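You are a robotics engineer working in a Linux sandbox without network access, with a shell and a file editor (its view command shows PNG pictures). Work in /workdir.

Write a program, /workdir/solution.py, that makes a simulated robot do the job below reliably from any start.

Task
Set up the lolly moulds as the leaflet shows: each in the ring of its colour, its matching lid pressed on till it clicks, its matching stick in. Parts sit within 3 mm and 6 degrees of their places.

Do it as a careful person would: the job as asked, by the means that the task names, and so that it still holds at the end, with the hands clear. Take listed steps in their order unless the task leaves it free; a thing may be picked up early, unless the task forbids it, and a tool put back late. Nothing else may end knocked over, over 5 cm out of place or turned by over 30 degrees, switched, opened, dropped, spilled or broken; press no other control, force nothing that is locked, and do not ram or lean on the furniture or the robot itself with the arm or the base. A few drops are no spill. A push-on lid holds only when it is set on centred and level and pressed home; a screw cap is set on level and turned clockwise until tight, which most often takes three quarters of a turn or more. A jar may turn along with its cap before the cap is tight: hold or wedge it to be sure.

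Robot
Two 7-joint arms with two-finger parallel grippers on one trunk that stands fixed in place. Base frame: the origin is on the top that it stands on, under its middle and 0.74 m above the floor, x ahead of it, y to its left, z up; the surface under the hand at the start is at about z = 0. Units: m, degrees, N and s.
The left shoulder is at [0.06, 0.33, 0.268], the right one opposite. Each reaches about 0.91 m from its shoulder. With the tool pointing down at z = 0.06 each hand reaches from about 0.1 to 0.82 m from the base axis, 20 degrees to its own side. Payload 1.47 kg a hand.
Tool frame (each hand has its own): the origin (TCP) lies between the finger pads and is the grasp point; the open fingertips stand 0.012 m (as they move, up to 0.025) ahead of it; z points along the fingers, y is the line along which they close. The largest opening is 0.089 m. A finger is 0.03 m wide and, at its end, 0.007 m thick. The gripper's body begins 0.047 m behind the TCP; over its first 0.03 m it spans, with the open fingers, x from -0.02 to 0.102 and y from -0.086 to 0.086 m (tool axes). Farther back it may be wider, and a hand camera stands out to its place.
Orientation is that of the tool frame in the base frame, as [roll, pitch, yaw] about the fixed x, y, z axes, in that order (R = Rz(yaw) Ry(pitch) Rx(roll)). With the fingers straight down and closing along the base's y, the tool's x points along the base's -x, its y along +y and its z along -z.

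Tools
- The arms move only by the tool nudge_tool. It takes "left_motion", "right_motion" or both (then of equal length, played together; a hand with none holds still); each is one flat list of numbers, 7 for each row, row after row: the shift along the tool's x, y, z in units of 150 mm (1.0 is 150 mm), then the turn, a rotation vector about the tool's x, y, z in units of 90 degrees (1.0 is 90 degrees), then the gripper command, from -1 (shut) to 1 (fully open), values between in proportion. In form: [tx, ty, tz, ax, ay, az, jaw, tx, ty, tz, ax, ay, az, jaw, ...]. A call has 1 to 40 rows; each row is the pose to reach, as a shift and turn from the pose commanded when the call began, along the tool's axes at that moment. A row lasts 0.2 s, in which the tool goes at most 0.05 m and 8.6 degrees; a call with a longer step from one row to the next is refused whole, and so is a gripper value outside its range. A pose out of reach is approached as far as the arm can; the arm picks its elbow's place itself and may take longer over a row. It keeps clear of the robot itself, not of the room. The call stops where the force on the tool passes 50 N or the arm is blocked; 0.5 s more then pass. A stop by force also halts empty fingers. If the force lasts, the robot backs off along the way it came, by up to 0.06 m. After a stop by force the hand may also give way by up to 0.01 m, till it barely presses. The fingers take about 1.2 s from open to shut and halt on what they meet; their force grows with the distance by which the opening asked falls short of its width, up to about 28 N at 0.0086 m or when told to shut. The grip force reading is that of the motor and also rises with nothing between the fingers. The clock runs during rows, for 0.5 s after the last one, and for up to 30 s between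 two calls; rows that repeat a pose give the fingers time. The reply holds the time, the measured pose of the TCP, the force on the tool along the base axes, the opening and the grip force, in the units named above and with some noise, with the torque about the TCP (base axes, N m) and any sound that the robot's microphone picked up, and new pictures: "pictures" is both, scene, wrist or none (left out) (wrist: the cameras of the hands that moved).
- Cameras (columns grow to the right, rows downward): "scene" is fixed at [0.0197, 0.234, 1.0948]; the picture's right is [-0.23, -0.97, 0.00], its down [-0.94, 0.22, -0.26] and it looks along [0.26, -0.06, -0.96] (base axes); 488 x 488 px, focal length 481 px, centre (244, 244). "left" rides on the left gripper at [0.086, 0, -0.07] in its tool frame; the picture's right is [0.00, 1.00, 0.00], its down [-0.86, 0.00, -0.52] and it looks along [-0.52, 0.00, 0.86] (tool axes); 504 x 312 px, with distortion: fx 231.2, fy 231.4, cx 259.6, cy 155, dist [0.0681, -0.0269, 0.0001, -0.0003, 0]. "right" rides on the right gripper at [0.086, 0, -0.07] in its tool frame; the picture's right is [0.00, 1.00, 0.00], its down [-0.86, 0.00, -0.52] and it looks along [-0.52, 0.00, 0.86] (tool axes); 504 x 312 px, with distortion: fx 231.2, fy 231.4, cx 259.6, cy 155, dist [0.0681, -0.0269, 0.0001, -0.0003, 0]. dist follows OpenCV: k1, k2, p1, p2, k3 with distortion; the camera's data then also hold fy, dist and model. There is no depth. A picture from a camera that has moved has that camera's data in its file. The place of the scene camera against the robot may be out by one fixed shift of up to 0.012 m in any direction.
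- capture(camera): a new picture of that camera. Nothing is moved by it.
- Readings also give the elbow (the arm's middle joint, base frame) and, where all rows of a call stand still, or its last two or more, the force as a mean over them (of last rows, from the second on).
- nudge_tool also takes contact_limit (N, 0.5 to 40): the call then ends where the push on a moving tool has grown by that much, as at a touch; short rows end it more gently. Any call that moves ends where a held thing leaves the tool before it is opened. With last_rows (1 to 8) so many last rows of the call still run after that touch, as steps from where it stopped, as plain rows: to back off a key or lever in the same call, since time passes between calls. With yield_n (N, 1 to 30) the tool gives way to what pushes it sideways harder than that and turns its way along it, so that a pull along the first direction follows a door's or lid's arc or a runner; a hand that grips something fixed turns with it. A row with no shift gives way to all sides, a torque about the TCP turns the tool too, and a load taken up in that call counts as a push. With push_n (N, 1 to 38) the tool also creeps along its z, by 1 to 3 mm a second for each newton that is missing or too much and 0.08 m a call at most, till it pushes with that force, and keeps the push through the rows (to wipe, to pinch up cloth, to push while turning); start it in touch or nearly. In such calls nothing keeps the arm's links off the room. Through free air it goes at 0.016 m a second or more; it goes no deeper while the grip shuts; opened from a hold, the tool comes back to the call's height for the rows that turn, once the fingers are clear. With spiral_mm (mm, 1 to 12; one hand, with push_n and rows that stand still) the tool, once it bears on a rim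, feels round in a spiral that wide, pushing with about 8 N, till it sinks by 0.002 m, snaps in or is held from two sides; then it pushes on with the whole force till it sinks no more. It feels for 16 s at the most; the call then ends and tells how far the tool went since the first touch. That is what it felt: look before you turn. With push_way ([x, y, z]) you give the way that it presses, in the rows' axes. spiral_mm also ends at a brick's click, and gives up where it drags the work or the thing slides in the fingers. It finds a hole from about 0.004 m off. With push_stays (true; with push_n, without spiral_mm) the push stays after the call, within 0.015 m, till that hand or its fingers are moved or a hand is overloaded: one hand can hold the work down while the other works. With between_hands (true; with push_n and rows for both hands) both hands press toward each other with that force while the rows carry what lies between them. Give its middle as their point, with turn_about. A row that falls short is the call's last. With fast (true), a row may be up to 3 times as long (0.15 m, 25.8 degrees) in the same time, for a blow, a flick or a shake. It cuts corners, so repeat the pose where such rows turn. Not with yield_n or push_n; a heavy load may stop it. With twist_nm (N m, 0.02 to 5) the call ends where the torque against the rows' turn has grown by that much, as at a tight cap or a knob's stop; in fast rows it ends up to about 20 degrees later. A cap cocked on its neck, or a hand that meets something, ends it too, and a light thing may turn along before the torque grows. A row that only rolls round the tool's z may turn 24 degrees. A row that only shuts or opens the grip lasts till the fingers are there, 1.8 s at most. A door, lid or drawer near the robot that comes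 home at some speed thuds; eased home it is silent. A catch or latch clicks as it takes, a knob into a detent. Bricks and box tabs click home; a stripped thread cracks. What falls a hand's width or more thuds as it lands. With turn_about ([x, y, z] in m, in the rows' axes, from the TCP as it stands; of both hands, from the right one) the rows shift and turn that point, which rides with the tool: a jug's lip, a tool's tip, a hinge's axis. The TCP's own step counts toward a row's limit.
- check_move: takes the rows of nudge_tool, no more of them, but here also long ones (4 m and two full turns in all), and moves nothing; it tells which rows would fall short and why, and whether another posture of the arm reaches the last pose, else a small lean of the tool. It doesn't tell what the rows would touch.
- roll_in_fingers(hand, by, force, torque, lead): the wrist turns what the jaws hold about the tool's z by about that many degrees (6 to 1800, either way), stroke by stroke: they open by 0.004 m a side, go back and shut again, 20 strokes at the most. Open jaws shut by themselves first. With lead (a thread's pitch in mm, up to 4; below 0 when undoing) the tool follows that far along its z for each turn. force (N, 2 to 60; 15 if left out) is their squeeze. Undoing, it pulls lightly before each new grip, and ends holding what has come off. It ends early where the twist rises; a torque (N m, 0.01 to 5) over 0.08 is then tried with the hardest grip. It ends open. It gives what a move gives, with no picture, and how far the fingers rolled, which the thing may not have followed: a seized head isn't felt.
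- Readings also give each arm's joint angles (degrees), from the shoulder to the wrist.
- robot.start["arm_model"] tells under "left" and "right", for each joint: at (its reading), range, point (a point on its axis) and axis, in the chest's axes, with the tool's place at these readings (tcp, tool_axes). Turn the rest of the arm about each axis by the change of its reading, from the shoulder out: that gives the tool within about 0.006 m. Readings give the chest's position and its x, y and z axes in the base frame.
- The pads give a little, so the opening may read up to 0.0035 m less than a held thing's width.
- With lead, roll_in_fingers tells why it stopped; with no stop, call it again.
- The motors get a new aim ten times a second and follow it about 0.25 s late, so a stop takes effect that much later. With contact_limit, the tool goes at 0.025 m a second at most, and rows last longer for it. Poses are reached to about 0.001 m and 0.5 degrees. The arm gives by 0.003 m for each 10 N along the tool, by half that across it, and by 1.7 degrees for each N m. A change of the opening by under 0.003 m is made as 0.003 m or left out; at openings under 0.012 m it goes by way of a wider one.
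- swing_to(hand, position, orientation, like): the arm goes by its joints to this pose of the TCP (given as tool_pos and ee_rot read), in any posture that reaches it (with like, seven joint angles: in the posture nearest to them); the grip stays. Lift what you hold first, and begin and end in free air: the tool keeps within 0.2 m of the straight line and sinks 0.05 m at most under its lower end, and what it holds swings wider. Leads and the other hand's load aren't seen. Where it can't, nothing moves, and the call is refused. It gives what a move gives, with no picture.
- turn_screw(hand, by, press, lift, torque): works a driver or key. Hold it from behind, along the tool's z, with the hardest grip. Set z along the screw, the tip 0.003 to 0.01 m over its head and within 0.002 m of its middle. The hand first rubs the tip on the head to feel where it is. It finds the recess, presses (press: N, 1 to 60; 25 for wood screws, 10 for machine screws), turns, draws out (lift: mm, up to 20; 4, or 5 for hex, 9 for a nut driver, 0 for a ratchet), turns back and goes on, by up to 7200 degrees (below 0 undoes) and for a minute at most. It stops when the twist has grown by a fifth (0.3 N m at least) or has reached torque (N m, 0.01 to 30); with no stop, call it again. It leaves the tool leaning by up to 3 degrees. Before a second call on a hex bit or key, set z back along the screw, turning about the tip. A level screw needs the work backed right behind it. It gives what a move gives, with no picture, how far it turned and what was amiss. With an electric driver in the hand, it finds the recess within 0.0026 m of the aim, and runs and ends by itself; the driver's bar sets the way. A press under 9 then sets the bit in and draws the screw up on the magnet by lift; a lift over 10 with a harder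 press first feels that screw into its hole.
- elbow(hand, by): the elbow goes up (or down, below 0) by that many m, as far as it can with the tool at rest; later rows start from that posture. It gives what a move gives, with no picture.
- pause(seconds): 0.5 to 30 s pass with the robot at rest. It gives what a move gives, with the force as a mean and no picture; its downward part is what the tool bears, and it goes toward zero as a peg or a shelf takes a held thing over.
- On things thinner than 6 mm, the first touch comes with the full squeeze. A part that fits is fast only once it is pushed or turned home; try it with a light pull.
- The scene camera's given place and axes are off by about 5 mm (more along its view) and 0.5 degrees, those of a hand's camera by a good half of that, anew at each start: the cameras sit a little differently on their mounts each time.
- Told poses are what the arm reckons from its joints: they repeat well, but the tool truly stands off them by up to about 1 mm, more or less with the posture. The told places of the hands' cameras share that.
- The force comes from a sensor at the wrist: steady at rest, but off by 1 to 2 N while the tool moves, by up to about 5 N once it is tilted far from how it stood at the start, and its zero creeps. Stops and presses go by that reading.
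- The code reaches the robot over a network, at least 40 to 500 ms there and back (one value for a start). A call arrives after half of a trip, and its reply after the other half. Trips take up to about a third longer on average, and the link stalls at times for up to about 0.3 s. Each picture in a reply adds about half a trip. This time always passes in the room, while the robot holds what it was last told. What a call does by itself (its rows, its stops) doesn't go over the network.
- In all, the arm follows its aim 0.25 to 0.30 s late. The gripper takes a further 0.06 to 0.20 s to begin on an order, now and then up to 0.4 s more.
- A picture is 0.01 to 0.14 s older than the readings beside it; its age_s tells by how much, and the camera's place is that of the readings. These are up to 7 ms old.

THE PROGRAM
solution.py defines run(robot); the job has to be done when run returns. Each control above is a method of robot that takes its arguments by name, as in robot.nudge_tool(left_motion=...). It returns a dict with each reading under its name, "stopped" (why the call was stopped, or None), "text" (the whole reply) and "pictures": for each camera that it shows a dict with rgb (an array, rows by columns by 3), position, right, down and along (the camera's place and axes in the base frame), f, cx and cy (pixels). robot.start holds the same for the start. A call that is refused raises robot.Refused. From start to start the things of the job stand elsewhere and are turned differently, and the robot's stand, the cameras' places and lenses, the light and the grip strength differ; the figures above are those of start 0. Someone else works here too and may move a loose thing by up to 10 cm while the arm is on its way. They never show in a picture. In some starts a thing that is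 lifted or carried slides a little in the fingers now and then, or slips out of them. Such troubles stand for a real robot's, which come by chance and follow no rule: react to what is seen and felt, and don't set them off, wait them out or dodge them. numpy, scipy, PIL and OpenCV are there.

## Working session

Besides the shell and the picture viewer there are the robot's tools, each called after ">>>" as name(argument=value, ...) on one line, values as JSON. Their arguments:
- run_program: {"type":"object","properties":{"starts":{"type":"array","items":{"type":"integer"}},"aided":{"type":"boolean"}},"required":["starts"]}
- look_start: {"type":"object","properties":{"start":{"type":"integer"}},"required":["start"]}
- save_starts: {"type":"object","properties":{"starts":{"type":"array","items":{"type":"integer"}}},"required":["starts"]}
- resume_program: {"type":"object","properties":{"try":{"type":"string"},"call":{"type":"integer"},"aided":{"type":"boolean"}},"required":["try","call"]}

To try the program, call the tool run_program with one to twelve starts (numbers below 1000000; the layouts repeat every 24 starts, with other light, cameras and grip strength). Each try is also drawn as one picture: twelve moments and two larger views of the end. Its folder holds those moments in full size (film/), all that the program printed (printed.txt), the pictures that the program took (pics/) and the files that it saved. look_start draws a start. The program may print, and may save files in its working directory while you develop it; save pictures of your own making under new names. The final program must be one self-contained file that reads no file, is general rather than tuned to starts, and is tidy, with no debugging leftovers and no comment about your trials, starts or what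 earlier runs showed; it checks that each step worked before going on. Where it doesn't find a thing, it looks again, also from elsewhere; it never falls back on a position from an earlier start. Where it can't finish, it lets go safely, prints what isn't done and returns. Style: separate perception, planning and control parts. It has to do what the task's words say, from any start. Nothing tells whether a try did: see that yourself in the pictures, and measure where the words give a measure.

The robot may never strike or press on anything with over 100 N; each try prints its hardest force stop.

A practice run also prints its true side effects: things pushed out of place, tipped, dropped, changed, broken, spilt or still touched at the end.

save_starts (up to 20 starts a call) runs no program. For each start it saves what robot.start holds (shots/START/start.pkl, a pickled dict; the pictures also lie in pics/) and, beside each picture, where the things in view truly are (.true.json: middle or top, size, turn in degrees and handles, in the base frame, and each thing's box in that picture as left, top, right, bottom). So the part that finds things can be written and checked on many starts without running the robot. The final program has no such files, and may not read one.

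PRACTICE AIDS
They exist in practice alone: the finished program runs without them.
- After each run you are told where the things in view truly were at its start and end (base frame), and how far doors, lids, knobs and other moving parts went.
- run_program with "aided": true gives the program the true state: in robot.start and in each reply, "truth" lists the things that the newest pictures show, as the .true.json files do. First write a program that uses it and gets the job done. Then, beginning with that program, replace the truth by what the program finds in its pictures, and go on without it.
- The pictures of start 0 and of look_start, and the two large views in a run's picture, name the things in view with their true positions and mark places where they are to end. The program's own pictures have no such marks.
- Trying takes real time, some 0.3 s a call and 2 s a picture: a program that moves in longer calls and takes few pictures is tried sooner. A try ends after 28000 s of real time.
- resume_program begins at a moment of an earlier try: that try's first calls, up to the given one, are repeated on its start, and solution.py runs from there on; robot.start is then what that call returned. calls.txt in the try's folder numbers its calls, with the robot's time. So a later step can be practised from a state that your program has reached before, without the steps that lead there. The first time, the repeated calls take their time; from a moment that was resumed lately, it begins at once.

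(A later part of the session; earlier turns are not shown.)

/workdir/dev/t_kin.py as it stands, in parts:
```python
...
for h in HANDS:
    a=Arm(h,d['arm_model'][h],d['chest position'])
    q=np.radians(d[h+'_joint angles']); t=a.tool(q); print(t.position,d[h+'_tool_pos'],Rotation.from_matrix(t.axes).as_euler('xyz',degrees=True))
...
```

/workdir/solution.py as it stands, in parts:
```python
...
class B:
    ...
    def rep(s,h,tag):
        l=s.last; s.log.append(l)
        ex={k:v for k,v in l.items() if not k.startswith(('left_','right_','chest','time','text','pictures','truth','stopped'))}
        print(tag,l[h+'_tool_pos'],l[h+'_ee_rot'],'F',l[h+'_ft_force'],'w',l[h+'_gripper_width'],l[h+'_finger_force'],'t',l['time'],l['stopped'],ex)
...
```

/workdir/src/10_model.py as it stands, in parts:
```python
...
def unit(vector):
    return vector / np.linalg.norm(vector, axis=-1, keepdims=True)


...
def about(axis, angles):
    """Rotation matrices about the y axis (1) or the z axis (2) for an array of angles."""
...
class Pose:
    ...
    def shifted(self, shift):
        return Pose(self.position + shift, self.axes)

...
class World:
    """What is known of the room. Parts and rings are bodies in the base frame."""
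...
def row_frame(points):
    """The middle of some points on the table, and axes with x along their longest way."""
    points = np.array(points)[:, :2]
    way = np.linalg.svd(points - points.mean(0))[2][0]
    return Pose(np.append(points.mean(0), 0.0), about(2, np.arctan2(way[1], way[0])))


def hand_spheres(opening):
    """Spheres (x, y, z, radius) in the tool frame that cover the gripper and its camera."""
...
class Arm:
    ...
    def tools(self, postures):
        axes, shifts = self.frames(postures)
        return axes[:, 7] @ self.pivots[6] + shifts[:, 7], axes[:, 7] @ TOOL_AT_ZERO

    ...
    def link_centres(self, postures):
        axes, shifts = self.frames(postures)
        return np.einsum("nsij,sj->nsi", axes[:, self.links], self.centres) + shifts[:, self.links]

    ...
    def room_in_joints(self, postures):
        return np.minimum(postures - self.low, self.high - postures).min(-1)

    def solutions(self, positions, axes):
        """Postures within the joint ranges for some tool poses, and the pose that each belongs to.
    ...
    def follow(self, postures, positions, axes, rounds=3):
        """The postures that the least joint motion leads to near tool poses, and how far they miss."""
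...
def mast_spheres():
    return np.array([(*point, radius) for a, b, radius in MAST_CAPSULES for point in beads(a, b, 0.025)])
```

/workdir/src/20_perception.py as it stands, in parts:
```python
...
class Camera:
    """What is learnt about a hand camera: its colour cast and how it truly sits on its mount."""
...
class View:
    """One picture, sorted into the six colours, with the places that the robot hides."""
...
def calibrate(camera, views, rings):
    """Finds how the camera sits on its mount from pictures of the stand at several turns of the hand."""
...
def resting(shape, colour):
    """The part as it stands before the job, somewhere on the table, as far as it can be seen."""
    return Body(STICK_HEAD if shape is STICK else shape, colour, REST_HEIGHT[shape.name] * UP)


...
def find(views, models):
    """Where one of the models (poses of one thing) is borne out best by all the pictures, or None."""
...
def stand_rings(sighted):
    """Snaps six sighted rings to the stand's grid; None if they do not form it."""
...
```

```bash
cd /workdir; cat > src/30_planning.py <<'E'

# ======================================================================================
# Planning: clear postures, strokes and routes
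# ======================================================================================

PARK = np.radians([70, 0, -60, 60, 0, 120, 0])
JOINT_LEVERS = np.array([0.6, 0.6, 0.4, 0.45, 0.25, 0.25, 0.12])
JOINT_COSTS = np.array([0.3, 0.3, 0.3, 0.3, 0.3, 0.3, 0.12])
ROBOT_MARGIN = 0.008
ROOM_MARGIN = 0.012
LEAST_GAP = 0.002
ROUTE_GAP = 0.014
BACK_WALL = 0.76

# A stroke is a straight or bent way of the tool between a work pose and a pose over it.
Stroke = namedtuple("Stroke", "cost hand work top posture choice")


def box_distance(points, frame, half):
    outside = np.abs((points - frame.position) @ frame.axes) - half
    return np.linalg.norm(np.maximum(outside, 0), axis=-1) + np.minimum(outside.max(-1), 0)


def body_distance(points, body):
    """The distance to a body whose pieces are taken as cylinders."""
    along = (points - body.foot) @ body.axis
    across = np.sqrt(np.maximum(((points - body.foot) ** 2).sum(-1) - along ** 2, 0))
    gaps = [np.maximum(across - max(radius for _, radius in piece),
                       np.maximum(piece[0][0] - along, along - piece[-1][0])) for piece in body.shape.pieces]
    return np.min(gaps, 0)


def sphere_gaps(centres, radii, others, other_radii):
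    """For each row of spheres, the least gap to the other spheres."""
    squares = ((centres ** 2).sum(-1)[..., None] + (others ** 2).sum(-1)[..., None, :]
               - 2 * centres @ np.swapaxes(others, -1, -2))
    return (np.sqrt(np.maximum(squares, 0)) - radii[:, None] - other_radii).min((-1, -2))


def furniture(world):
    """The stand and the stick holder as boxes: a frame and half sizes."""
    boxes = []
    if world.rings:
        frame = row_frame([ring.foot for ring in world.rings.values()])
        boxes.append((frame, STAND_SIZE * [0.5, 0.5, 1]))
    if len(world.slots) > 1:
        frame = row_frame(list(world.slots.values()))
        boxes.append((frame, np.array([HOLDER_SIZE[0] / 2, HOLDER_RAIL / 2, HOLDER_SIZE[2]])))
        boxes.append((frame, np.array([HOLDER_SIZE[0] / 2, HOLDER_SIZE[1] / 2, 0.012])))
    return boxes


class Space:
    """The room as one arm meets it, with a given opening of its hand and perhaps a load."""

    def __init__(self, world, hand, arm, other_arm, opening, load=None, skip=()):
        self.world, self.hand, self.arm = world, hand, arm
        self.robot = np.vstack([other_arm, mast_spheres()])
        self.gripper = hand_spheres(opening)
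        self.laden = self.gripper if load is None else np.vstack([self.gripper, load.spheres()])
        self.boxes = furniture(world)
        self.bodies = [body for key, body in world.parts.items() if key not in skip]

    def thing_distance(self, points):
        """The distance from points to the table and the things on it."""
        distance = np.minimum(points[..., 2], 0.12)
        low = points[..., 2] < 0.22
        if low.any():
            gaps = [box_distance(points[low], *box) for box in self.boxes]
            gaps += [body_distance(points[low], body) for body in self.bodies]
            distance[low] = np.min(gaps + [distance[low]], 0)
        return distance

    def room_distance(self, points):
        x, y, z = np.moveaxis(points, -1, 0)
        front, right_end, left_end = self.world.leaflet
        leaflet = np.max([(front + LEAFLET_LEAN * z - x) / np.hypot(1, LEAFLET_LEAN), right_end - y, y - left_end,
                          z - LEAFLET_SIZE[2]], 0)
        return np.min([leaflet, y - self.world.wall, BACK_WALL - x], 0)

    def _gaps(self, centres, radii):
        plate = box_distance(centres, Pose(MAST_PLATE[0], np.eye(3)), MAST_PLATE[1])
        return np.min([(self.thing_distance(centres) - radii).min(-1),
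                       (self.room_distance(centres) - radii).min(-1) - ROOM_MARGIN,
                       (plate - radii).min(-1) - ROBOT_MARGIN,
                       sphere_gaps(centres, radii, self.robot[:, :3], self.robot[:, 3]) - ROBOT_MARGIN], 0)

    def hand_gaps(self, positions, axes, laden=False):
        spheres = self.laden if laden else self.gripper
        return self._gaps(positions[:, None] + spheres[:, :3] @ axes.transpose(0, 2, 1), spheres[:, 3])

    def arm_gaps(self, postures):
        """How far the arm's links stay from the room, and its far links and hand from its near ones."""
        arm = self.arm
        centres = arm.link_centres(postures)
        positions, axes = arm.tools(postures)
        hand = positions[:, None] + self.gripper[:, :3] @ axes.transpose(0, 2, 1)
        moving, near, far = arm.links > 1, arm.links < 3, arm.links > 4
        return np.min([self._gaps(centres[:, moving], arm.radii[moving]),
                       sphere_gaps(centres[:, far], arm.radii[far], centres[:, near], arm.radii[near]) - ROBOT_MARGIN,
                       sphere_gaps(hand, self.gripper[:, 3], centres[:, ~far], arm.radii[~far]) - ROBOT_MARGIN], 0)

    def gaps(self, postures):
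        return np.minimum(self.arm_gaps(postures), self.hand_gaps(*self.arm.tools(postures), laden=True))

    def posture_costs(self, postures, present):
        """Favours an upright elbow, a straight wrist, room in the joints and little travel."""
        swivel = np.abs(postures[:, 2] * np.sin(postures[:, 1])) + 0.5 * np.abs(postures[:, 4])
        cramped = np.maximum(0, 1 - self.arm.room_in_joints(postures) / np.radians(25)) ** 2
        return swivel + 2 * cramped + 0.5 * np.abs(postures - present) @ JOINT_COSTS

    def strokes(self, poses, ways, present, pose_costs=0.0):
        """The feasible strokes to some work poses, best first.

        For each pose, ways lists shifts from it, in order, up to the top of the stroke.
        """
        positions = np.array([pose.position for pose in poses])
        axes = np.array([pose.axes for pose in poses])
        ways = np.array(ways, float)
        corners = np.concatenate([np.zeros_like(ways[:, :1]), ways], 1)
        shifts = np.concatenate([np.linspace(a, b, 4)[1:] for a, b in
                                 zip(corners.transpose(1, 0, 2), ways.transpose(1, 0, 2))])
        hand_gaps = np.min([self.hand_gaps(positions + shift, axes) for shift in [0.0, *shifts]], 0)
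        pose_costs = pose_costs + crowding(hand_gaps, 0.025)
        usable = np.flatnonzero(hand_gaps > LEAST_GAP)
        if not len(usable):
            return []
        postures, owners = self.arm.solutions(positions[usable], axes[usable])
        owners = usable[owners]
        costs = pose_costs[owners] + self.posture_costs(postures, present)
        order = np.argsort(costs)
        found = []
        for batch in np.array_split(order, max(1, len(order) // 200)):
            if len(found) >= 30 or not len(batch):
                break
            gaps = self.arm_gaps(postures[batch])
            batch, gaps = batch[gaps > LEAST_GAP], gaps[gaps > LEAST_GAP]
            if not len(batch):
                continue
            rising, which = postures[batch], owners[batch]
            for shift in shifts:
                rising, missed = self.arm.follow(rising, positions[which] + shift[which], axes[which])
                sound = (missed < 5e-4) & (self.arm.room_in_joints(rising) > np.radians(3)) & (rising[:, 3] > 0.62)
                gaps = np.where(sound, np.minimum(gaps, self.arm_gaps(rising)), -1)
            found += [Stroke(costs[k] + crowding(gap, 0.03), self.hand, poses[owner],
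                             poses[owner].shifted(ways[owner, -1]), posture, owner)
                      for k, gap, owner, posture in zip(batch, gaps, which, rising) if gap > LEAST_GAP]
        return sorted(found, key=lambda stroke: stroke.cost)

    def route(self, start, goal):
        """Postures that lead from one posture to another by clear joint moves, or None."""
        nodes = np.array([start, goal])
        node_gaps = self.gaps(nodes)
        if self._clear(start, goal, node_gaps):
            return [goal]
        vias = self._vias(start, goal)
        via_gaps = self.gaps(vias)
        keep = via_gaps > min(ROUTE_GAP, node_gaps.max())
        nodes, node_gaps = np.vstack([nodes, vias[keep]]), np.append(node_gaps, via_gaps[keep])
        lengths = np.linalg.norm((nodes[:, None] - nodes) * JOINT_LEVERS, axis=2) + 0.15
        queue, reached = [(0.0, 0.0, 0, ())], set()
        for _ in range(2500):
            if not queue:
                break
            _, gone, node, trail = heapq.heappop(queue)
            if node in reached or trail and not self._clear(nodes[trail[-1]], nodes[node],
                                                            node_gaps[[trail[-1], node]]):
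                continue
            if node == 1:
                return [nodes[k] for k in trail[1:]] + [goal]
            reached.add(node)
            for other in set(range(len(nodes))) - reached:
                so_far = gone + lengths[node, other]
                heapq.heappush(queue, (so_far + (other != 1) * lengths[other, 1], so_far, other, trail + (node,)))
        return None

    def _clear(self, start, goal, end_gaps):
        """Whether a joint move keeps its distance; near an end it may be as close as that end is."""
        length = np.abs(goal - start) @ JOINT_LEVERS
        shares = np.linspace(0, 1, int(length / 0.025) + 3)[1:-1]
        needed = np.min([np.full(len(shares), ROUTE_GAP), end_gaps[0] - 0.001 + 0.05 * shares * length,
                         end_gaps[1] - 0.001 + 0.05 * (1 - shares) * length], 0)
        postures = start + shares[:, None] * (goal - start)
        return all((self.gaps(postures[k::3]) >= needed[k::3]).all() for k in range(min(3, len(shares))))

    def _vias(self, start, goal):
        """Postures near the direct move, with the hand raised or drawn aside, and some over the table."""
        shares = np.array([0, 0.25, 0.5, 0.75, 1])
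        offsets = np.array([(0, 0, 0.04), (0, 0, 0.1), (0, 0, 0.22), (0.08, 0, 0.03), (0.16, 0, 0.1), (0.3, 0, 0.12),
                            (-0.1, 0, 0.08), (0.05, 0.12, 0.08), (0.05, -0.12, 0.08)])
        postures = np.repeat(start + shares[:, None] * (goal - start), len(offsets), 0)
        positions, axes = self.arm.tools(postures)
        postures, _ = self.arm.follow(postures, positions + np.tile(offsets, (len(shares), 1)), axes, rounds=8)
        general = np.radians([(heading + twist, lean, -twist, bend, 0, 180 - lean - bend, 0)
                              for heading in (-45, 15, 60) for twist in (0, 45) for lean, bend in ((0, 90), (-15, 125))])
        general[:, 6] = (start[6] + goal[6]) / 2
        postures = np.vstack([postures, general, PARK])
        return postures[self.arm.room_in_joints(postures) > np.radians(2)]

    def pieces(self, start, goal):
        """Splits a joint move until the tool keeps near the straight line of each piece."""
        shares = np.linspace(0, 1, 9)[:, None]
        positions = self.arm.tools(start + shares * (goal - start))[0]
        astray = np.linalg.norm(positions - positions[0] - shares * (positions[-1] - positions[0]), axis=1).max()
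        if astray < 0.1 and positions[:, 2].min() > positions[[0, -1], 2].min() - 0.03:
            return [goal]
        middle = (start + goal) / 2
        return self.pieces(start, middle) + self.pieces(middle, goal)


def crowding(gaps, wanted):
    return 3 * np.clip(1 - gaps / wanted, 0, None) ** 2


def downward(heading):
    """Tool axes with the fingers straight down and the camera looking toward the heading."""
    return about(2, heading) @ np.diag([-1.0, 1.0, -1.0])


HEADINGS = np.radians(np.arange(0, 360, 15))

E
cat > src/40_control.py <<'E'

# ======================================================================================
# Control: the robot's calls
# ======================================================================================

ROW_SHIFT, ROW_TURN = 0.15, np.pi / 2
STEP_SHIFT, STEP_TURN = 0.035, np.radians(7.5)


class Setback(Exception):
    """A step did not go as planned; the job takes stock and tries again."""


class Control:
    """Sends moves and keeps the latest readings, and what each hand was last told."""

    def __init__(self, robot):
        self.robot = robot
        self.reading = robot.start
        self.aims = {hand: self.tool(hand) for hand in HANDS}
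        self.jaws = {hand: FULL_OPENING for hand in HANDS}

    def tool(self, hand):
        return Pose(np.array(self.reading[hand + "_tool_pos"], float),
                    Rotation.from_euler("xyz", self.reading[hand + "_ee_rot"], degrees=True).as_matrix())

    def posture(self, hand):
        return np.radians(self.reading[hand + "_joint angles"])

    def opening(self, hand):
        return self.reading[hand + "_gripper_width"]

    def stopped(self):
        return self.reading["stopped"]

    def heard(self, *sounds):
        return any(sound in str(self.reading.get("heard", "")) for sound in sounds)

    def picture(self, hand):
        """The hand camera's picture that came with the last reply, else a new one."""
        if hand not in self.reading["pictures"]:
            reply = self.robot.capture(camera=hand)
            self.reading = {**self.reading, **reply}
        return self.reading["pictures"][hand]

    def swing(self, hand, pose, posture):
        """A joint move; False if it was refused."""
        angles = Rotation.from_matrix(pose.axes).as_euler("xyz", degrees=True)
        try:
            self.reading = self.robot.swing_to(hand=hand, position=pose.position.tolist(),
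                                               orientation=angles.tolist(), like=np.degrees(posture).tolist())
        except self.robot.Refused:
            return False
        self.aims[hand] = self.tool(hand) if self.stopped() else pose
        return True

    def glide(self, hand, *poses, opening=None, look=False, **options):
        """Moves the tool in straight lines through some poses; True if it got to the last."""
        start = self.aims[hand]
        rows = [np.zeros(6)]
        for pose in poses:
            row = np.append((pose.position - start.position) @ start.axes,
                            Rotation.from_matrix(start.axes.T @ pose.axes).as_rotvec())
            change = row - rows[-1]
            count = int(max(np.linalg.norm(change[:3]) / STEP_SHIFT, np.linalg.norm(change[3:]) / STEP_TURN)) + 1
            rows += list(np.linspace(rows[-1], row, count + 1)[1:])
        self._nudge(hand, rows[1:] + rows[-1:] * look, opening, look, options)
        arrived = not self.stopped() and np.linalg.norm(self.tool(hand).position - poses[-1].position) < 0.004
        self.aims[hand] = poses[-1] if arrived else self.tool(hand)
        return arrived

    def grip(self, hand, opening):
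        """Drives the fingers to an opening, waits for them and gives the opening that they came to."""
        self._nudge(hand, [np.zeros(6)], opening, False, {})
        return self.opening(hand)

    def push(self, hand, force, **options):
        """Presses downward with that force, from a touch."""
        way = self.aims[hand].axes.T @ -UP
        if way[2] < 0.99:
            options["push_way"] = way.tolist()
        self._nudge(hand, [np.zeros(6)] * 5, None, False, {"push_n": force, **options})
        self.aims[hand] = self.tool(hand)

    def _nudge(self, hand, rows, opening, look, options):
        if opening is not None:
            self.jaws[hand] = opening
        jaw = np.clip(2 * self.jaws[hand] / FULL_OPENING - 1, -1, 1)
        motion = [float(value) for row in rows for value in (*row[:3] / ROW_SHIFT, *row[3:] / ROW_TURN, jaw)]
        if look:
            options = {**options, "pictures": "wrist"}
        try:
            self.reading = self.robot.nudge_tool(**{hand + "_motion": motion}, **options)
        except self.robot.Refused as refusal:
            raise Setback(f"a move was refused: {refusal}")

E
cat > src/50_job.py <<'E'

# ======================================================================================
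# The job
# ======================================================================================

LOOK_ROUND = np.radians([-120, 0, 120])


def other(hand):
    return HANDS[1 - HANDS.index(hand)]


class Job:
    def __init__(self, robot):
        self.control = Control(robot)
        start = robot.start
        self.arms = {hand: Arm(hand, start["arm_model"][hand], start["chest position"]) for hand in HANDS}
        self.cameras = {hand: Camera(start["pictures"][hand]) for hand in HANDS}
        self.world = World()
        self.load = None
        self.views = []
        spheres = self.arm_spheres("right")
        self.world.wall = min(self.world.wall, (spheres[:, 1] - spheres[:, 3]).min() - 0.005)

    # ---- moving and looking ----

    def arm_spheres(self, hand):
        return self.arms[hand].spheres(self.control.posture(hand), self.control.opening(hand))

    def space(self, hand, opening=None, load=None, skip=(), idle=None):
        """The room for one hand, with the other arm as it stands or in the posture `idle`."""
        others = (self.arm_spheres(other(hand)) if idle is None
                  else self.arms[other(hand)].spheres(idle, FULL_OPENING))
        opening = self.control.opening(hand) if opening is None else opening
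        return Space(self.world, hand, self.arms[hand], others, opening, load, skip)

    def travel(self, hand, goal):
        """Takes the arm to a posture; False if there is no way."""
        space = self.space(hand, load=self.load)
        route = space.route(self.control.posture(hand), goal)
        if route is None:
            return False
        for waypoint in route:
            if np.abs(waypoint - self.control.posture(hand)).max() < 0.01:
                continue
            for posture in space.pieces(self.control.posture(hand), waypoint):
                if not self.control.swing(hand, self.arms[hand].tool(posture), posture):
                    return False
                if self.control.stopped():
                    raise Setback(self.control.stopped())
        return True

    def look(self, hand):
        picture = self.control.picture(hand)
        own = self.arm_spheres(hand)[:np.sum(self.arms[hand].links < 5)]
        view = View(picture, self.cameras[hand], self.control.tool(hand), self.control.opening(hand),
                    np.vstack([own, self.arm_spheres(other(hand)), mast_spheres()]))
        self.views.append(view)
        return view

    def look_round(self, hand, places):
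        """Takes three pictures, turning the wrist between them, at the first place with room for it."""
        space, present = self.space(hand), self.control.posture(hand)
        for place in places:
            poses = [Pose(np.array(place), downward(heading)) for heading in HEADINGS]
            for stroke in space.strokes(poses, np.zeros((len(poses), 1, 3)), present)[:10]:
                postures = np.tile(stroke.posture, (len(LOOK_ROUND), 1))
                postures[:, 6] = LOOK_ROUND * (-1 if present[6] > 0 else 1)
                if space.gaps(postures).min() > ROUTE_GAP and self.travel(hand, postures[0]):
                    return [self.look(hand) for posture in postures if self.travel(hand, posture)]
        return []

    def survey(self):
        for hand, y in (("right", -0.2), ("left", 0.22)):
            self.look_round(hand, [(x, y, 0.3) for x in (0.34, 0.38, 0.42)])
        rings = stand_rings([find(self.views, [resting(RING, colour)]) for colour in COLOURS])
        print('rings', rings is not None)
        if rings is None: return
        middle = np.mean([ring.foot for ring in rings], 0)
        for hand in HANDS:
            print('park', self.travel(other(hand), PARK))
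            away = unit((middle - self.arms[hand].shoulder) * [1, 1, 0])
            places = [middle + 0.18 * UP + reach * way for reach in (0, 0.04, 0.08, 0.12) for way in (away, np.eye(3)[0])]
            views = self.look_round(hand, places)
            rings = calibrate(self.cameras[hand], views, rings)
            c = self.cameras[hand]
            print(hand, len(views), c.calibrated, (c.shift*1000).round(1), np.degrees(c.twist).round(2), (np.mean([r.foot for r in rings],0)*1000).round(1))


def run(robot):
    Job(robot).survey()
E
cat > dev/rec_tail.py <<'E'


# ---- development recorder ----
import pickle as _pickle, traceback as _tb, time as _time
_run = run
class _Rec:
    def __init__(s, r):
        s._r = r; s.start = r.start; s.Refused = r.Refused; s.log = [('start', {}, r.start)]
        s.f = open('calls.log', 'w'); s.n = 0; s.t = _time.process_time()
    def __getattr__(s, name):
        def call(**k):
            s.n += 1; cpu = _time.process_time() - s.t
            hand = k.get('hand') or k.get('camera') or ('left' if 'left_motion' in k else 'right')
            o = {a: (b if 'motion' not in a else len(b) // 7) for a, b in k.items() if a not in ('hand', 'like', 'orientation', 'position')}
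            try:
                r = getattr(s._r, name)(**k)
            except s.Refused as e:
                s.log.append((name, k, 'REFUSED ' + str(e))); print('REFUSED', name, k.get('position'), k.get('like'), e); s.t = _time.process_time(); raise
            s.log.append((name, k, r))
            ex = {a: b for a, b in r.items() if not a.startswith(('left_', 'right_', 'chest', 'time', 'text', 'pictures', 'truth', 'stopped')) and 'allow' not in a}
            dq = ''
            if 'like' in k and not r['stopped']:
                d = np.abs(np.array(k['like']) - r[hand + '_joint angles']).max()
                if d > 3: dq = ' LIKE-OFF %s %s' % (np.round(k['like']), r[hand + '_joint angles']); print(dq)
            st = (r.get('stopped') or '').replace('the force on the tool changed by as much as was asked', 'TOUCH').split('; the commanded')[0]
            print(s.n, r.get('time'), 'cpu%.1f' % cpu, name[:5], hand, o, r.get(hand + '_tool_pos'), r.get(hand + '_gripper_width'), r.get(hand + '_ft_force'), st, ex or '', dq, file=s.f, flush=True)
            if (st and 'TOUCH' not in st) or any(a != 'heard' or b != 'snap' for a, b in ex.items() if 'so far' not in a and 'first touch' not in a): print('  NOTE call', s.n, r.get('time'), st, ex)
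            s.t = _time.process_time()
            return r
        return call
def run(robot):
    global REC
    REC = r = _Rec(robot)
    try:
        _run(r)
    except Exception:
        _tb.print_exc(); print(_tb.format_exc())
    finally:
        _pickle.dump(r.log, open('log.pkl', 'wb'))
E
cat > build.sh <<'E'
#!/bin/bash
cd /workdir
cat src/[0-9]*.py > dev/core.py
if [ "$1" = final ]; then grep -v '# DEV$' dev/core.py > solution.py; else cat dev/core.py dev/rec_tail.py > solution.py; fi
python3 -m py_compile solution.py
E
chmod +x build.sh; ./build.sh
```

```text
(no output)
```

>>> run_program(starts=[0,1,23], aided=true)

```text
start 0: the program ran to its end; ended at 22 s after 15 calls; force stops 0; side effects: none; picture: runs/005_start0/film.png
truly, at the start (base frame, m): lolly stand middle [0.26, 0.19, 0.021], turned -90.0 degrees; red lolly mould middle [0.416, 0.27, 0.038], turned 172.0 degrees; red lolly stick middle [0.395, -0.019, 0.064], turned -90.0 degrees; orange lolly mould middle [0.458, 0.464, 0.038], turned 90.0 degrees; orange lolly stick middle [0.395, 0.095, 0.064], turned -90.0 degrees; yellow lolly mould middle [0.182, 0.42, 0.038], turned 169.0 degrees; yellow lolly stick middle [0.395, -0.057, 0.064], turned -90.0 degrees; green lolly mould middle [0.469, 0.146, 0.038], turned 57.0 degrees; green lolly stick middle [0.395, -0.095, 0.064], turned -90.0 degrees; blue lolly mould middle [0.264, 0.354, 0.038], turned 23.0 degrees; blue lolly stick middle [0.395, 0.057, 0.064], turned -90.0 degrees; purple lolly mould middle [0.474, 0.35, 0.038], turned 179.0 degrees; purple lolly stick middle [0.395, 0.019, 0.064], turned -90.0 degrees; red mould lid middle [0.263, -0.275, 0.012], turned 49.0 degrees; orange mould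 lid middle [0.486, 0.018, 0.012], turned 37.0 degrees; yellow mould lid middle [0.151, -0.001, 0.012], turned 118.0 degrees
truly, at the end (base frame, m): lolly stand middle [0.26, 0.19, 0.021], turned -90.0 degrees; red lolly mould middle [0.416, 0.27, 0.038], turned 172.0 degrees; red lolly stick middle [0.395, -0.019, 0.064], turned -90.0 degrees; orange lolly mould middle [0.458, 0.464, 0.038], turned 90.0 degrees; orange lolly stick middle [0.395, 0.095, 0.064], turned -90.0 degrees; yellow lolly mould middle [0.182, 0.42, 0.038], turned 169.0 degrees; yellow lolly stick middle [0.395, -0.057, 0.064], turned -90.0 degrees; green lolly mould middle [0.469, 0.146, 0.038], turned 57.0 degrees; green lolly stick middle [0.395, -0.095, 0.064], turned -90.0 degrees; blue lolly mould middle [0.264, 0.354, 0.038], turned 23.0 degrees; blue lolly stick middle [0.395, 0.057, 0.064], turned -90.0 degrees; purple lolly mould middle [0.474, 0.35, 0.038], turned 179.0 degrees; purple lolly stick middle [0.395, 0.019, 0.064], turned -90.0 degrees; red mould lid middle [0.263, -0.275, 0.012], turned 49.0 degrees; orange mould lid middle [0.486, 0.018, 0.012], turned 37.0 degrees; yellow mould lid middle [0.151, -0.001, 0.012], turned 118.0 degrees
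  NOTE call 4 None  {'taken': ''}
  NOTE call 6 None  {'taken': ''}
  NOTE call 8 None  {'taken': ''}
  NOTE call 11 None  {'taken': ''}
  NOTE call 13 None  {'taken': ''}
  NOTE call 15 None  {'taken': ''}
rings False

start 1: the program ran to its end; ended at 21 s after 12 calls; force stops 0; side effects: none; picture: runs/005_start1/film.png
truly, at the start (base frame, m): lolly stand middle [0.176, -0.013, 0.021], turned -4.0 degrees; red lolly mould middle [0.304, 0.217, 0.038], turned -164.0 degrees; red lolly stick middle [0.395, -0.219, 0.064], turned -90.0 degrees; orange lolly mould middle [0.215, 0.121, 0.038], turned -86.0 degrees; orange lolly stick middle [0.395, -0.105, 0.064], turned -90.0 degrees; yellow lolly mould middle [0.302, 0.349, 0.038], turned 107.0 degrees; yellow lolly stick middle [0.395, -0.257, 0.064], turned -90.0 degrees; green lolly mould middle [0.455, 0.141, 0.038], turned -152.0 degrees; green lolly stick middle [0.395, -0.295, 0.064], turned -90.0 degrees; blue lolly mould middle [0.399, 0.313, 0.038], turned -153.0 degrees; blue lolly stick middle [0.395, -0.143, 0.064], turned -90.0 degrees; purple lolly mould middle [0.179, 0.233, 0.038], turned 33.0 degrees; purple lolly stick middle [0.395, -0.181, 0.064], turned -90.0 degrees; red mould lid middle [0.481, -0.135, 0.012], turned 147.0 degrees; orange mould lid middle [0.574, -0.144, 0.012], turned -39.0 degrees; yellow mould lid middle [0.368, 0.112, 0.012], turned -173.0 degrees
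truly, at the end (base frame, m): lolly stand middle [0.176, -0.013, 0.021], turned -4.0 degrees; red lolly mould middle [0.304, 0.217, 0.038], turned -164.0 degrees; red lolly stick middle [0.395, -0.219, 0.064], turned -90.0 degrees; orange lolly mould middle [0.215, 0.121, 0.038], turned -86.0 degrees; orange lolly stick middle [0.395, -0.105, 0.064], turned -90.0 degrees; yellow lolly mould middle [0.302, 0.349, 0.038], turned 107.0 degrees; yellow lolly stick middle [0.395, -0.257, 0.064], turned -90.0 degrees; green lolly mould middle [0.455, 0.141, 0.038], turned -152.0 degrees; green lolly stick middle [0.395, -0.295, 0.064], turned -90.0 degrees; blue lolly mould middle [0.399, 0.313, 0.038], turned -153.0 degrees; blue lolly stick middle [0.395, -0.143, 0.064], turned -90.0 degrees; purple lolly mould middle [0.179, 0.233, 0.038], turned 33.0 degrees; purple lolly stick middle [0.395, -0.181, 0.064], turned -90.0 degrees; red mould lid middle [0.481, -0.135, 0.012], turned 147.0 degrees; orange mould lid middle [0.574, -0.144, 0.012], turned -39.0 degrees; yellow mould lid middle [0.368, 0.112, 0.012], turned -173.0 degrees
  NOTE call 2 None  {'taken': ''}
  NOTE call 4 None  {'taken': ''}
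  NOTE call 6 None  {'taken': ''}
  NOTE call 8 None  {'taken': ''}
  NOTE call 10 None  {'taken': ''}
  NOTE call 12 None  {'taken': ''}
rings False

start 23: the program ran to its end; ended at 21 s after 15 calls; force stops 0; side effects: none; picture: runs/005_start23/film.png
truly, at the start (base frame, m): lolly stand middle [0.31, -0.129, 0.021], turned 178.0 degrees; red lolly mould middle [0.271, 0.09, 0.038], turned 15.0 degrees; red lolly stick middle [0.32, -0.381, 0.064], turned -91.0 degrees; orange lolly mould middle [0.029, 0.14, 0.038], turned -121.0 degrees; orange lolly stick middle [0.323, -0.267, 0.064], turned -91.0 degrees; yellow lolly mould middle [0.344, 0.021, 0.038], turned 87.0 degrees; yellow lolly stick middle [0.32, -0.419, 0.064], turned -91.0 degrees; green lolly mould middle [0.093, -0.08, 0.038], turned 79.0 degrees; green lolly stick middle [0.319, -0.457, 0.064], turned -91.0 degrees; blue lolly mould middle [0.124, 0.034, 0.038], turned -102.0 degrees; blue lolly stick middle [0.322, -0.305, 0.064], turned -91.0 degrees; purple lolly mould middle [0.282, 0.278, 0.038], turned 151.0 degrees; purple lolly stick middle [0.321, -0.343, 0.064], turned -91.0 degrees; red mould lid middle [0.081, -0.44, 0.012], turned -59.0 degrees; orange mould lid middle [0.187, -0.434, 0.012], turned -117.0 degrees; yellow mould lid middle [0.405, -0.344, 0.012], turned 79.0 degrees
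truly, at the end (base frame, m): lolly stand middle [0.31, -0.129, 0.021], turned 178.0 degrees; red lolly mould middle [0.271, 0.09, 0.038], turned 15.0 degrees; red lolly stick middle [0.32, -0.381, 0.064], turned -91.0 degrees; orange lolly mould middle [0.029, 0.14, 0.038], turned -121.0 degrees; orange lolly stick middle [0.323, -0.267, 0.064], turned -91.0 degrees; yellow lolly mould middle [0.344, 0.021, 0.038], turned 87.0 degrees; yellow lolly stick middle [0.32, -0.419, 0.064], turned -91.0 degrees; green lolly mould middle [0.093, -0.08, 0.038], turned 79.0 degrees; green lolly stick middle [0.319, -0.457, 0.064], turned -91.0 degrees; blue lolly mould middle [0.124, 0.034, 0.038], turned -102.0 degrees; blue lolly stick middle [0.322, -0.305, 0.064], turned -91.0 degrees; purple lolly mould middle [0.282, 0.278, 0.038], turned 151.0 degrees; purple lolly stick middle [0.321, -0.343, 0.064], turned -91.0 degrees; red mould lid middle [0.081, -0.44, 0.012], turned -59.0 degrees; orange mould lid middle [0.187, -0.434, 0.012], turned -117.0 degrees; yellow mould lid middle [0.405, -0.344, 0.012], turned 79.0 degrees
  NOTE call 1 2.0  {'head pan, tilt': [-15.2, 67.4]}
  NOTE call 2 3.8  {'head pan, tilt': [-15.2, 67.4]}
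  NOTE call 3 4.7  {'head pan, tilt': [-15.2, 67.4]}
  NOTE call 4 None  {'taken': ''}
  NOTE call 5 8.0  {'head pan, tilt': [-15.2, 67.4]}
  NOTE call 6 None  {'taken': ''}
  NOTE call 7 11.3  {'head pan, tilt': [-15.2, 67.4]}
  NOTE call 8 None  {'taken': ''}
  NOTE call 9 13.3  {'head pan, tilt': [-15.2, 67.4]}
  NOTE call 10 14.2  {'head pan, tilt': [-15.2, 67.4]}
  NOTE call 11 None  {'taken': ''}
  NOTE call 12 17.5  {'head pan, tilt': [-15.2, 67.4]}
  NOTE call 13 None  {'taken': ''}
  NOTE call 14 20.8  {'head pan, tilt': [-15.2, 67.4]}
  NOTE call 15 None  {'taken': ''}
rings False
```

```bash
cd /workdir/runs; ls; for d in $(ls -d * | tail -3); do echo $d; cat $d/printed.txt | cut -c1-400; done; cut -c1-150 $d/calls.log
```

```text
003_start0
004_start0
005_start0
005_start1
005_start23
005_start0
  NOTE call 4 None  {'taken': ''}
  NOTE call 6 None  {'taken': ''}
  NOTE call 8 None  {'taken': ''}
  NOTE call 11 None  {'taken': ''}
  NOTE call 13 None  {'taken': ''}
  NOTE call 15 None  {'taken': ''}
rings False
005_start1
  NOTE call 2 None  {'taken': ''}
  NOTE call 4 None  {'taken': ''}
  NOTE call 6 None  {'taken': ''}
  NOTE call 8 None  {'taken': ''}
  NOTE call 10 None  {'taken': ''}
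  NOTE call 12 None  {'taken': ''}
rings False
005_start23
  NOTE call 1 2.0  {'head pan, tilt': [-15.2, 67.4]}
  NOTE call 2 3.8  {'head pan, tilt': [-15.2, 67.4]}
  NOTE call 3 4.7  {'head pan, tilt': [-15.2, 67.4]}
  NOTE call 4 None  {'taken': ''}
  NOTE call 5 8.0  {'head pan, tilt': [-15.2, 67.4]}
  NOTE call 6 None  {'taken': ''}
  NOTE call 7 11.3  {'head pan, tilt': [-15.2, 67.4]}
  NOTE call 8 None  {'taken': ''}
  NOTE call 9 13.3  {'head pan, tilt': [-15.2, 67.4]}
  NOTE call 10 14.2  {'head pan, tilt': [-15.2, 67.4]}
  NOTE call 11 None  {'taken': ''}
  NOTE call 12 17.5  {'head pan, tilt': [-15.2, 67.4]}
  NOTE call 13 None  {'taken': ''}
  NOTE call 14 20.8  {'head pan, tilt': [-15.2, 67.4]}
  NOTE call 15 None  {'taken': ''}
rings False
1 2.0 cpu0.1 swing right {} [0.3851, -0.4692, 0.3053] 0.0887 [0.0, 0.2, -0.1]  {'head pan, tilt': [-15.2, 67.4]} 
2 3.8 cpu0.0 swing right {} [0.3396, -0.1999, 0.3] 0.0887 [0.0, -0.3, -0.1]  {'head pan, tilt': [-15.2, 67.4]} 
3 4.7 cpu0.0 swing right {} [0.3395, -0.1999, 0.3] 0.0887 [0.0, -0.1, 0.0]  {'head pan, tilt': [-15.2, 67.4]} 
4 None cpu0.0 captu right {'camera': 'right'} None None None  {'taken': ''} 
5 8.0 cpu0.0 swing right {} [0.3396, -0.1998, 0.2997] 0.0887 [0.0, 0.0, -0.1]  {'head pan, tilt': [-15.2, 67.4]} 
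6 None cpu0.0 captu right {'camera': 'right'} None None None  {'taken': ''} 
7 11.3 cpu0.0 swing right {} [0.3394, -0.1994, 0.3002] 0.0887 [0.1, -0.1, -0.1]  {'head pan, tilt': [-15.2, 67.4]} 
8 None cpu0.0 captu right {'camera': 'right'} None None None  {'taken': ''} 
9 13.3 cpu0.1 swing left {} [0.3398, 0.2199, 0.2998] 0.0887 [0.2, 0.1, 0.4]  {'head pan, tilt': [-15.2, 67.4]} 
10 14.2 cpu0.0 swing left {} [0.3399, 0.2199, 0.2997] 0.0887 [0.2, -0.1, 0.3]  {'head pan, tilt': [-15.2, 67.4]} 
11 None cpu0.0 captu left {'camera': 'left'} None None None  {'taken': ''} 
12 17.5 cpu0.0 swing left {} [0.34, 0.2199, 0.3001] 0.0887 [0.4, 0.1, 0.1]  {'head pan, tilt': [-15.2, 67.4]} 
13 None cpu0.0 captu left {'camera': 'left'} None None None  {'taken': ''} 
14 20.8 cpu0.0 swing left {} [0.3399, 0.2199, 0.2997] 0.0887 [0.3, 0.0, 0.1]  {'head pan, tilt': [-15.2, 67.4]} 
15 None cpu0.0 captu left {'camera': 'left'} None None None  {'taken': ''} 
```

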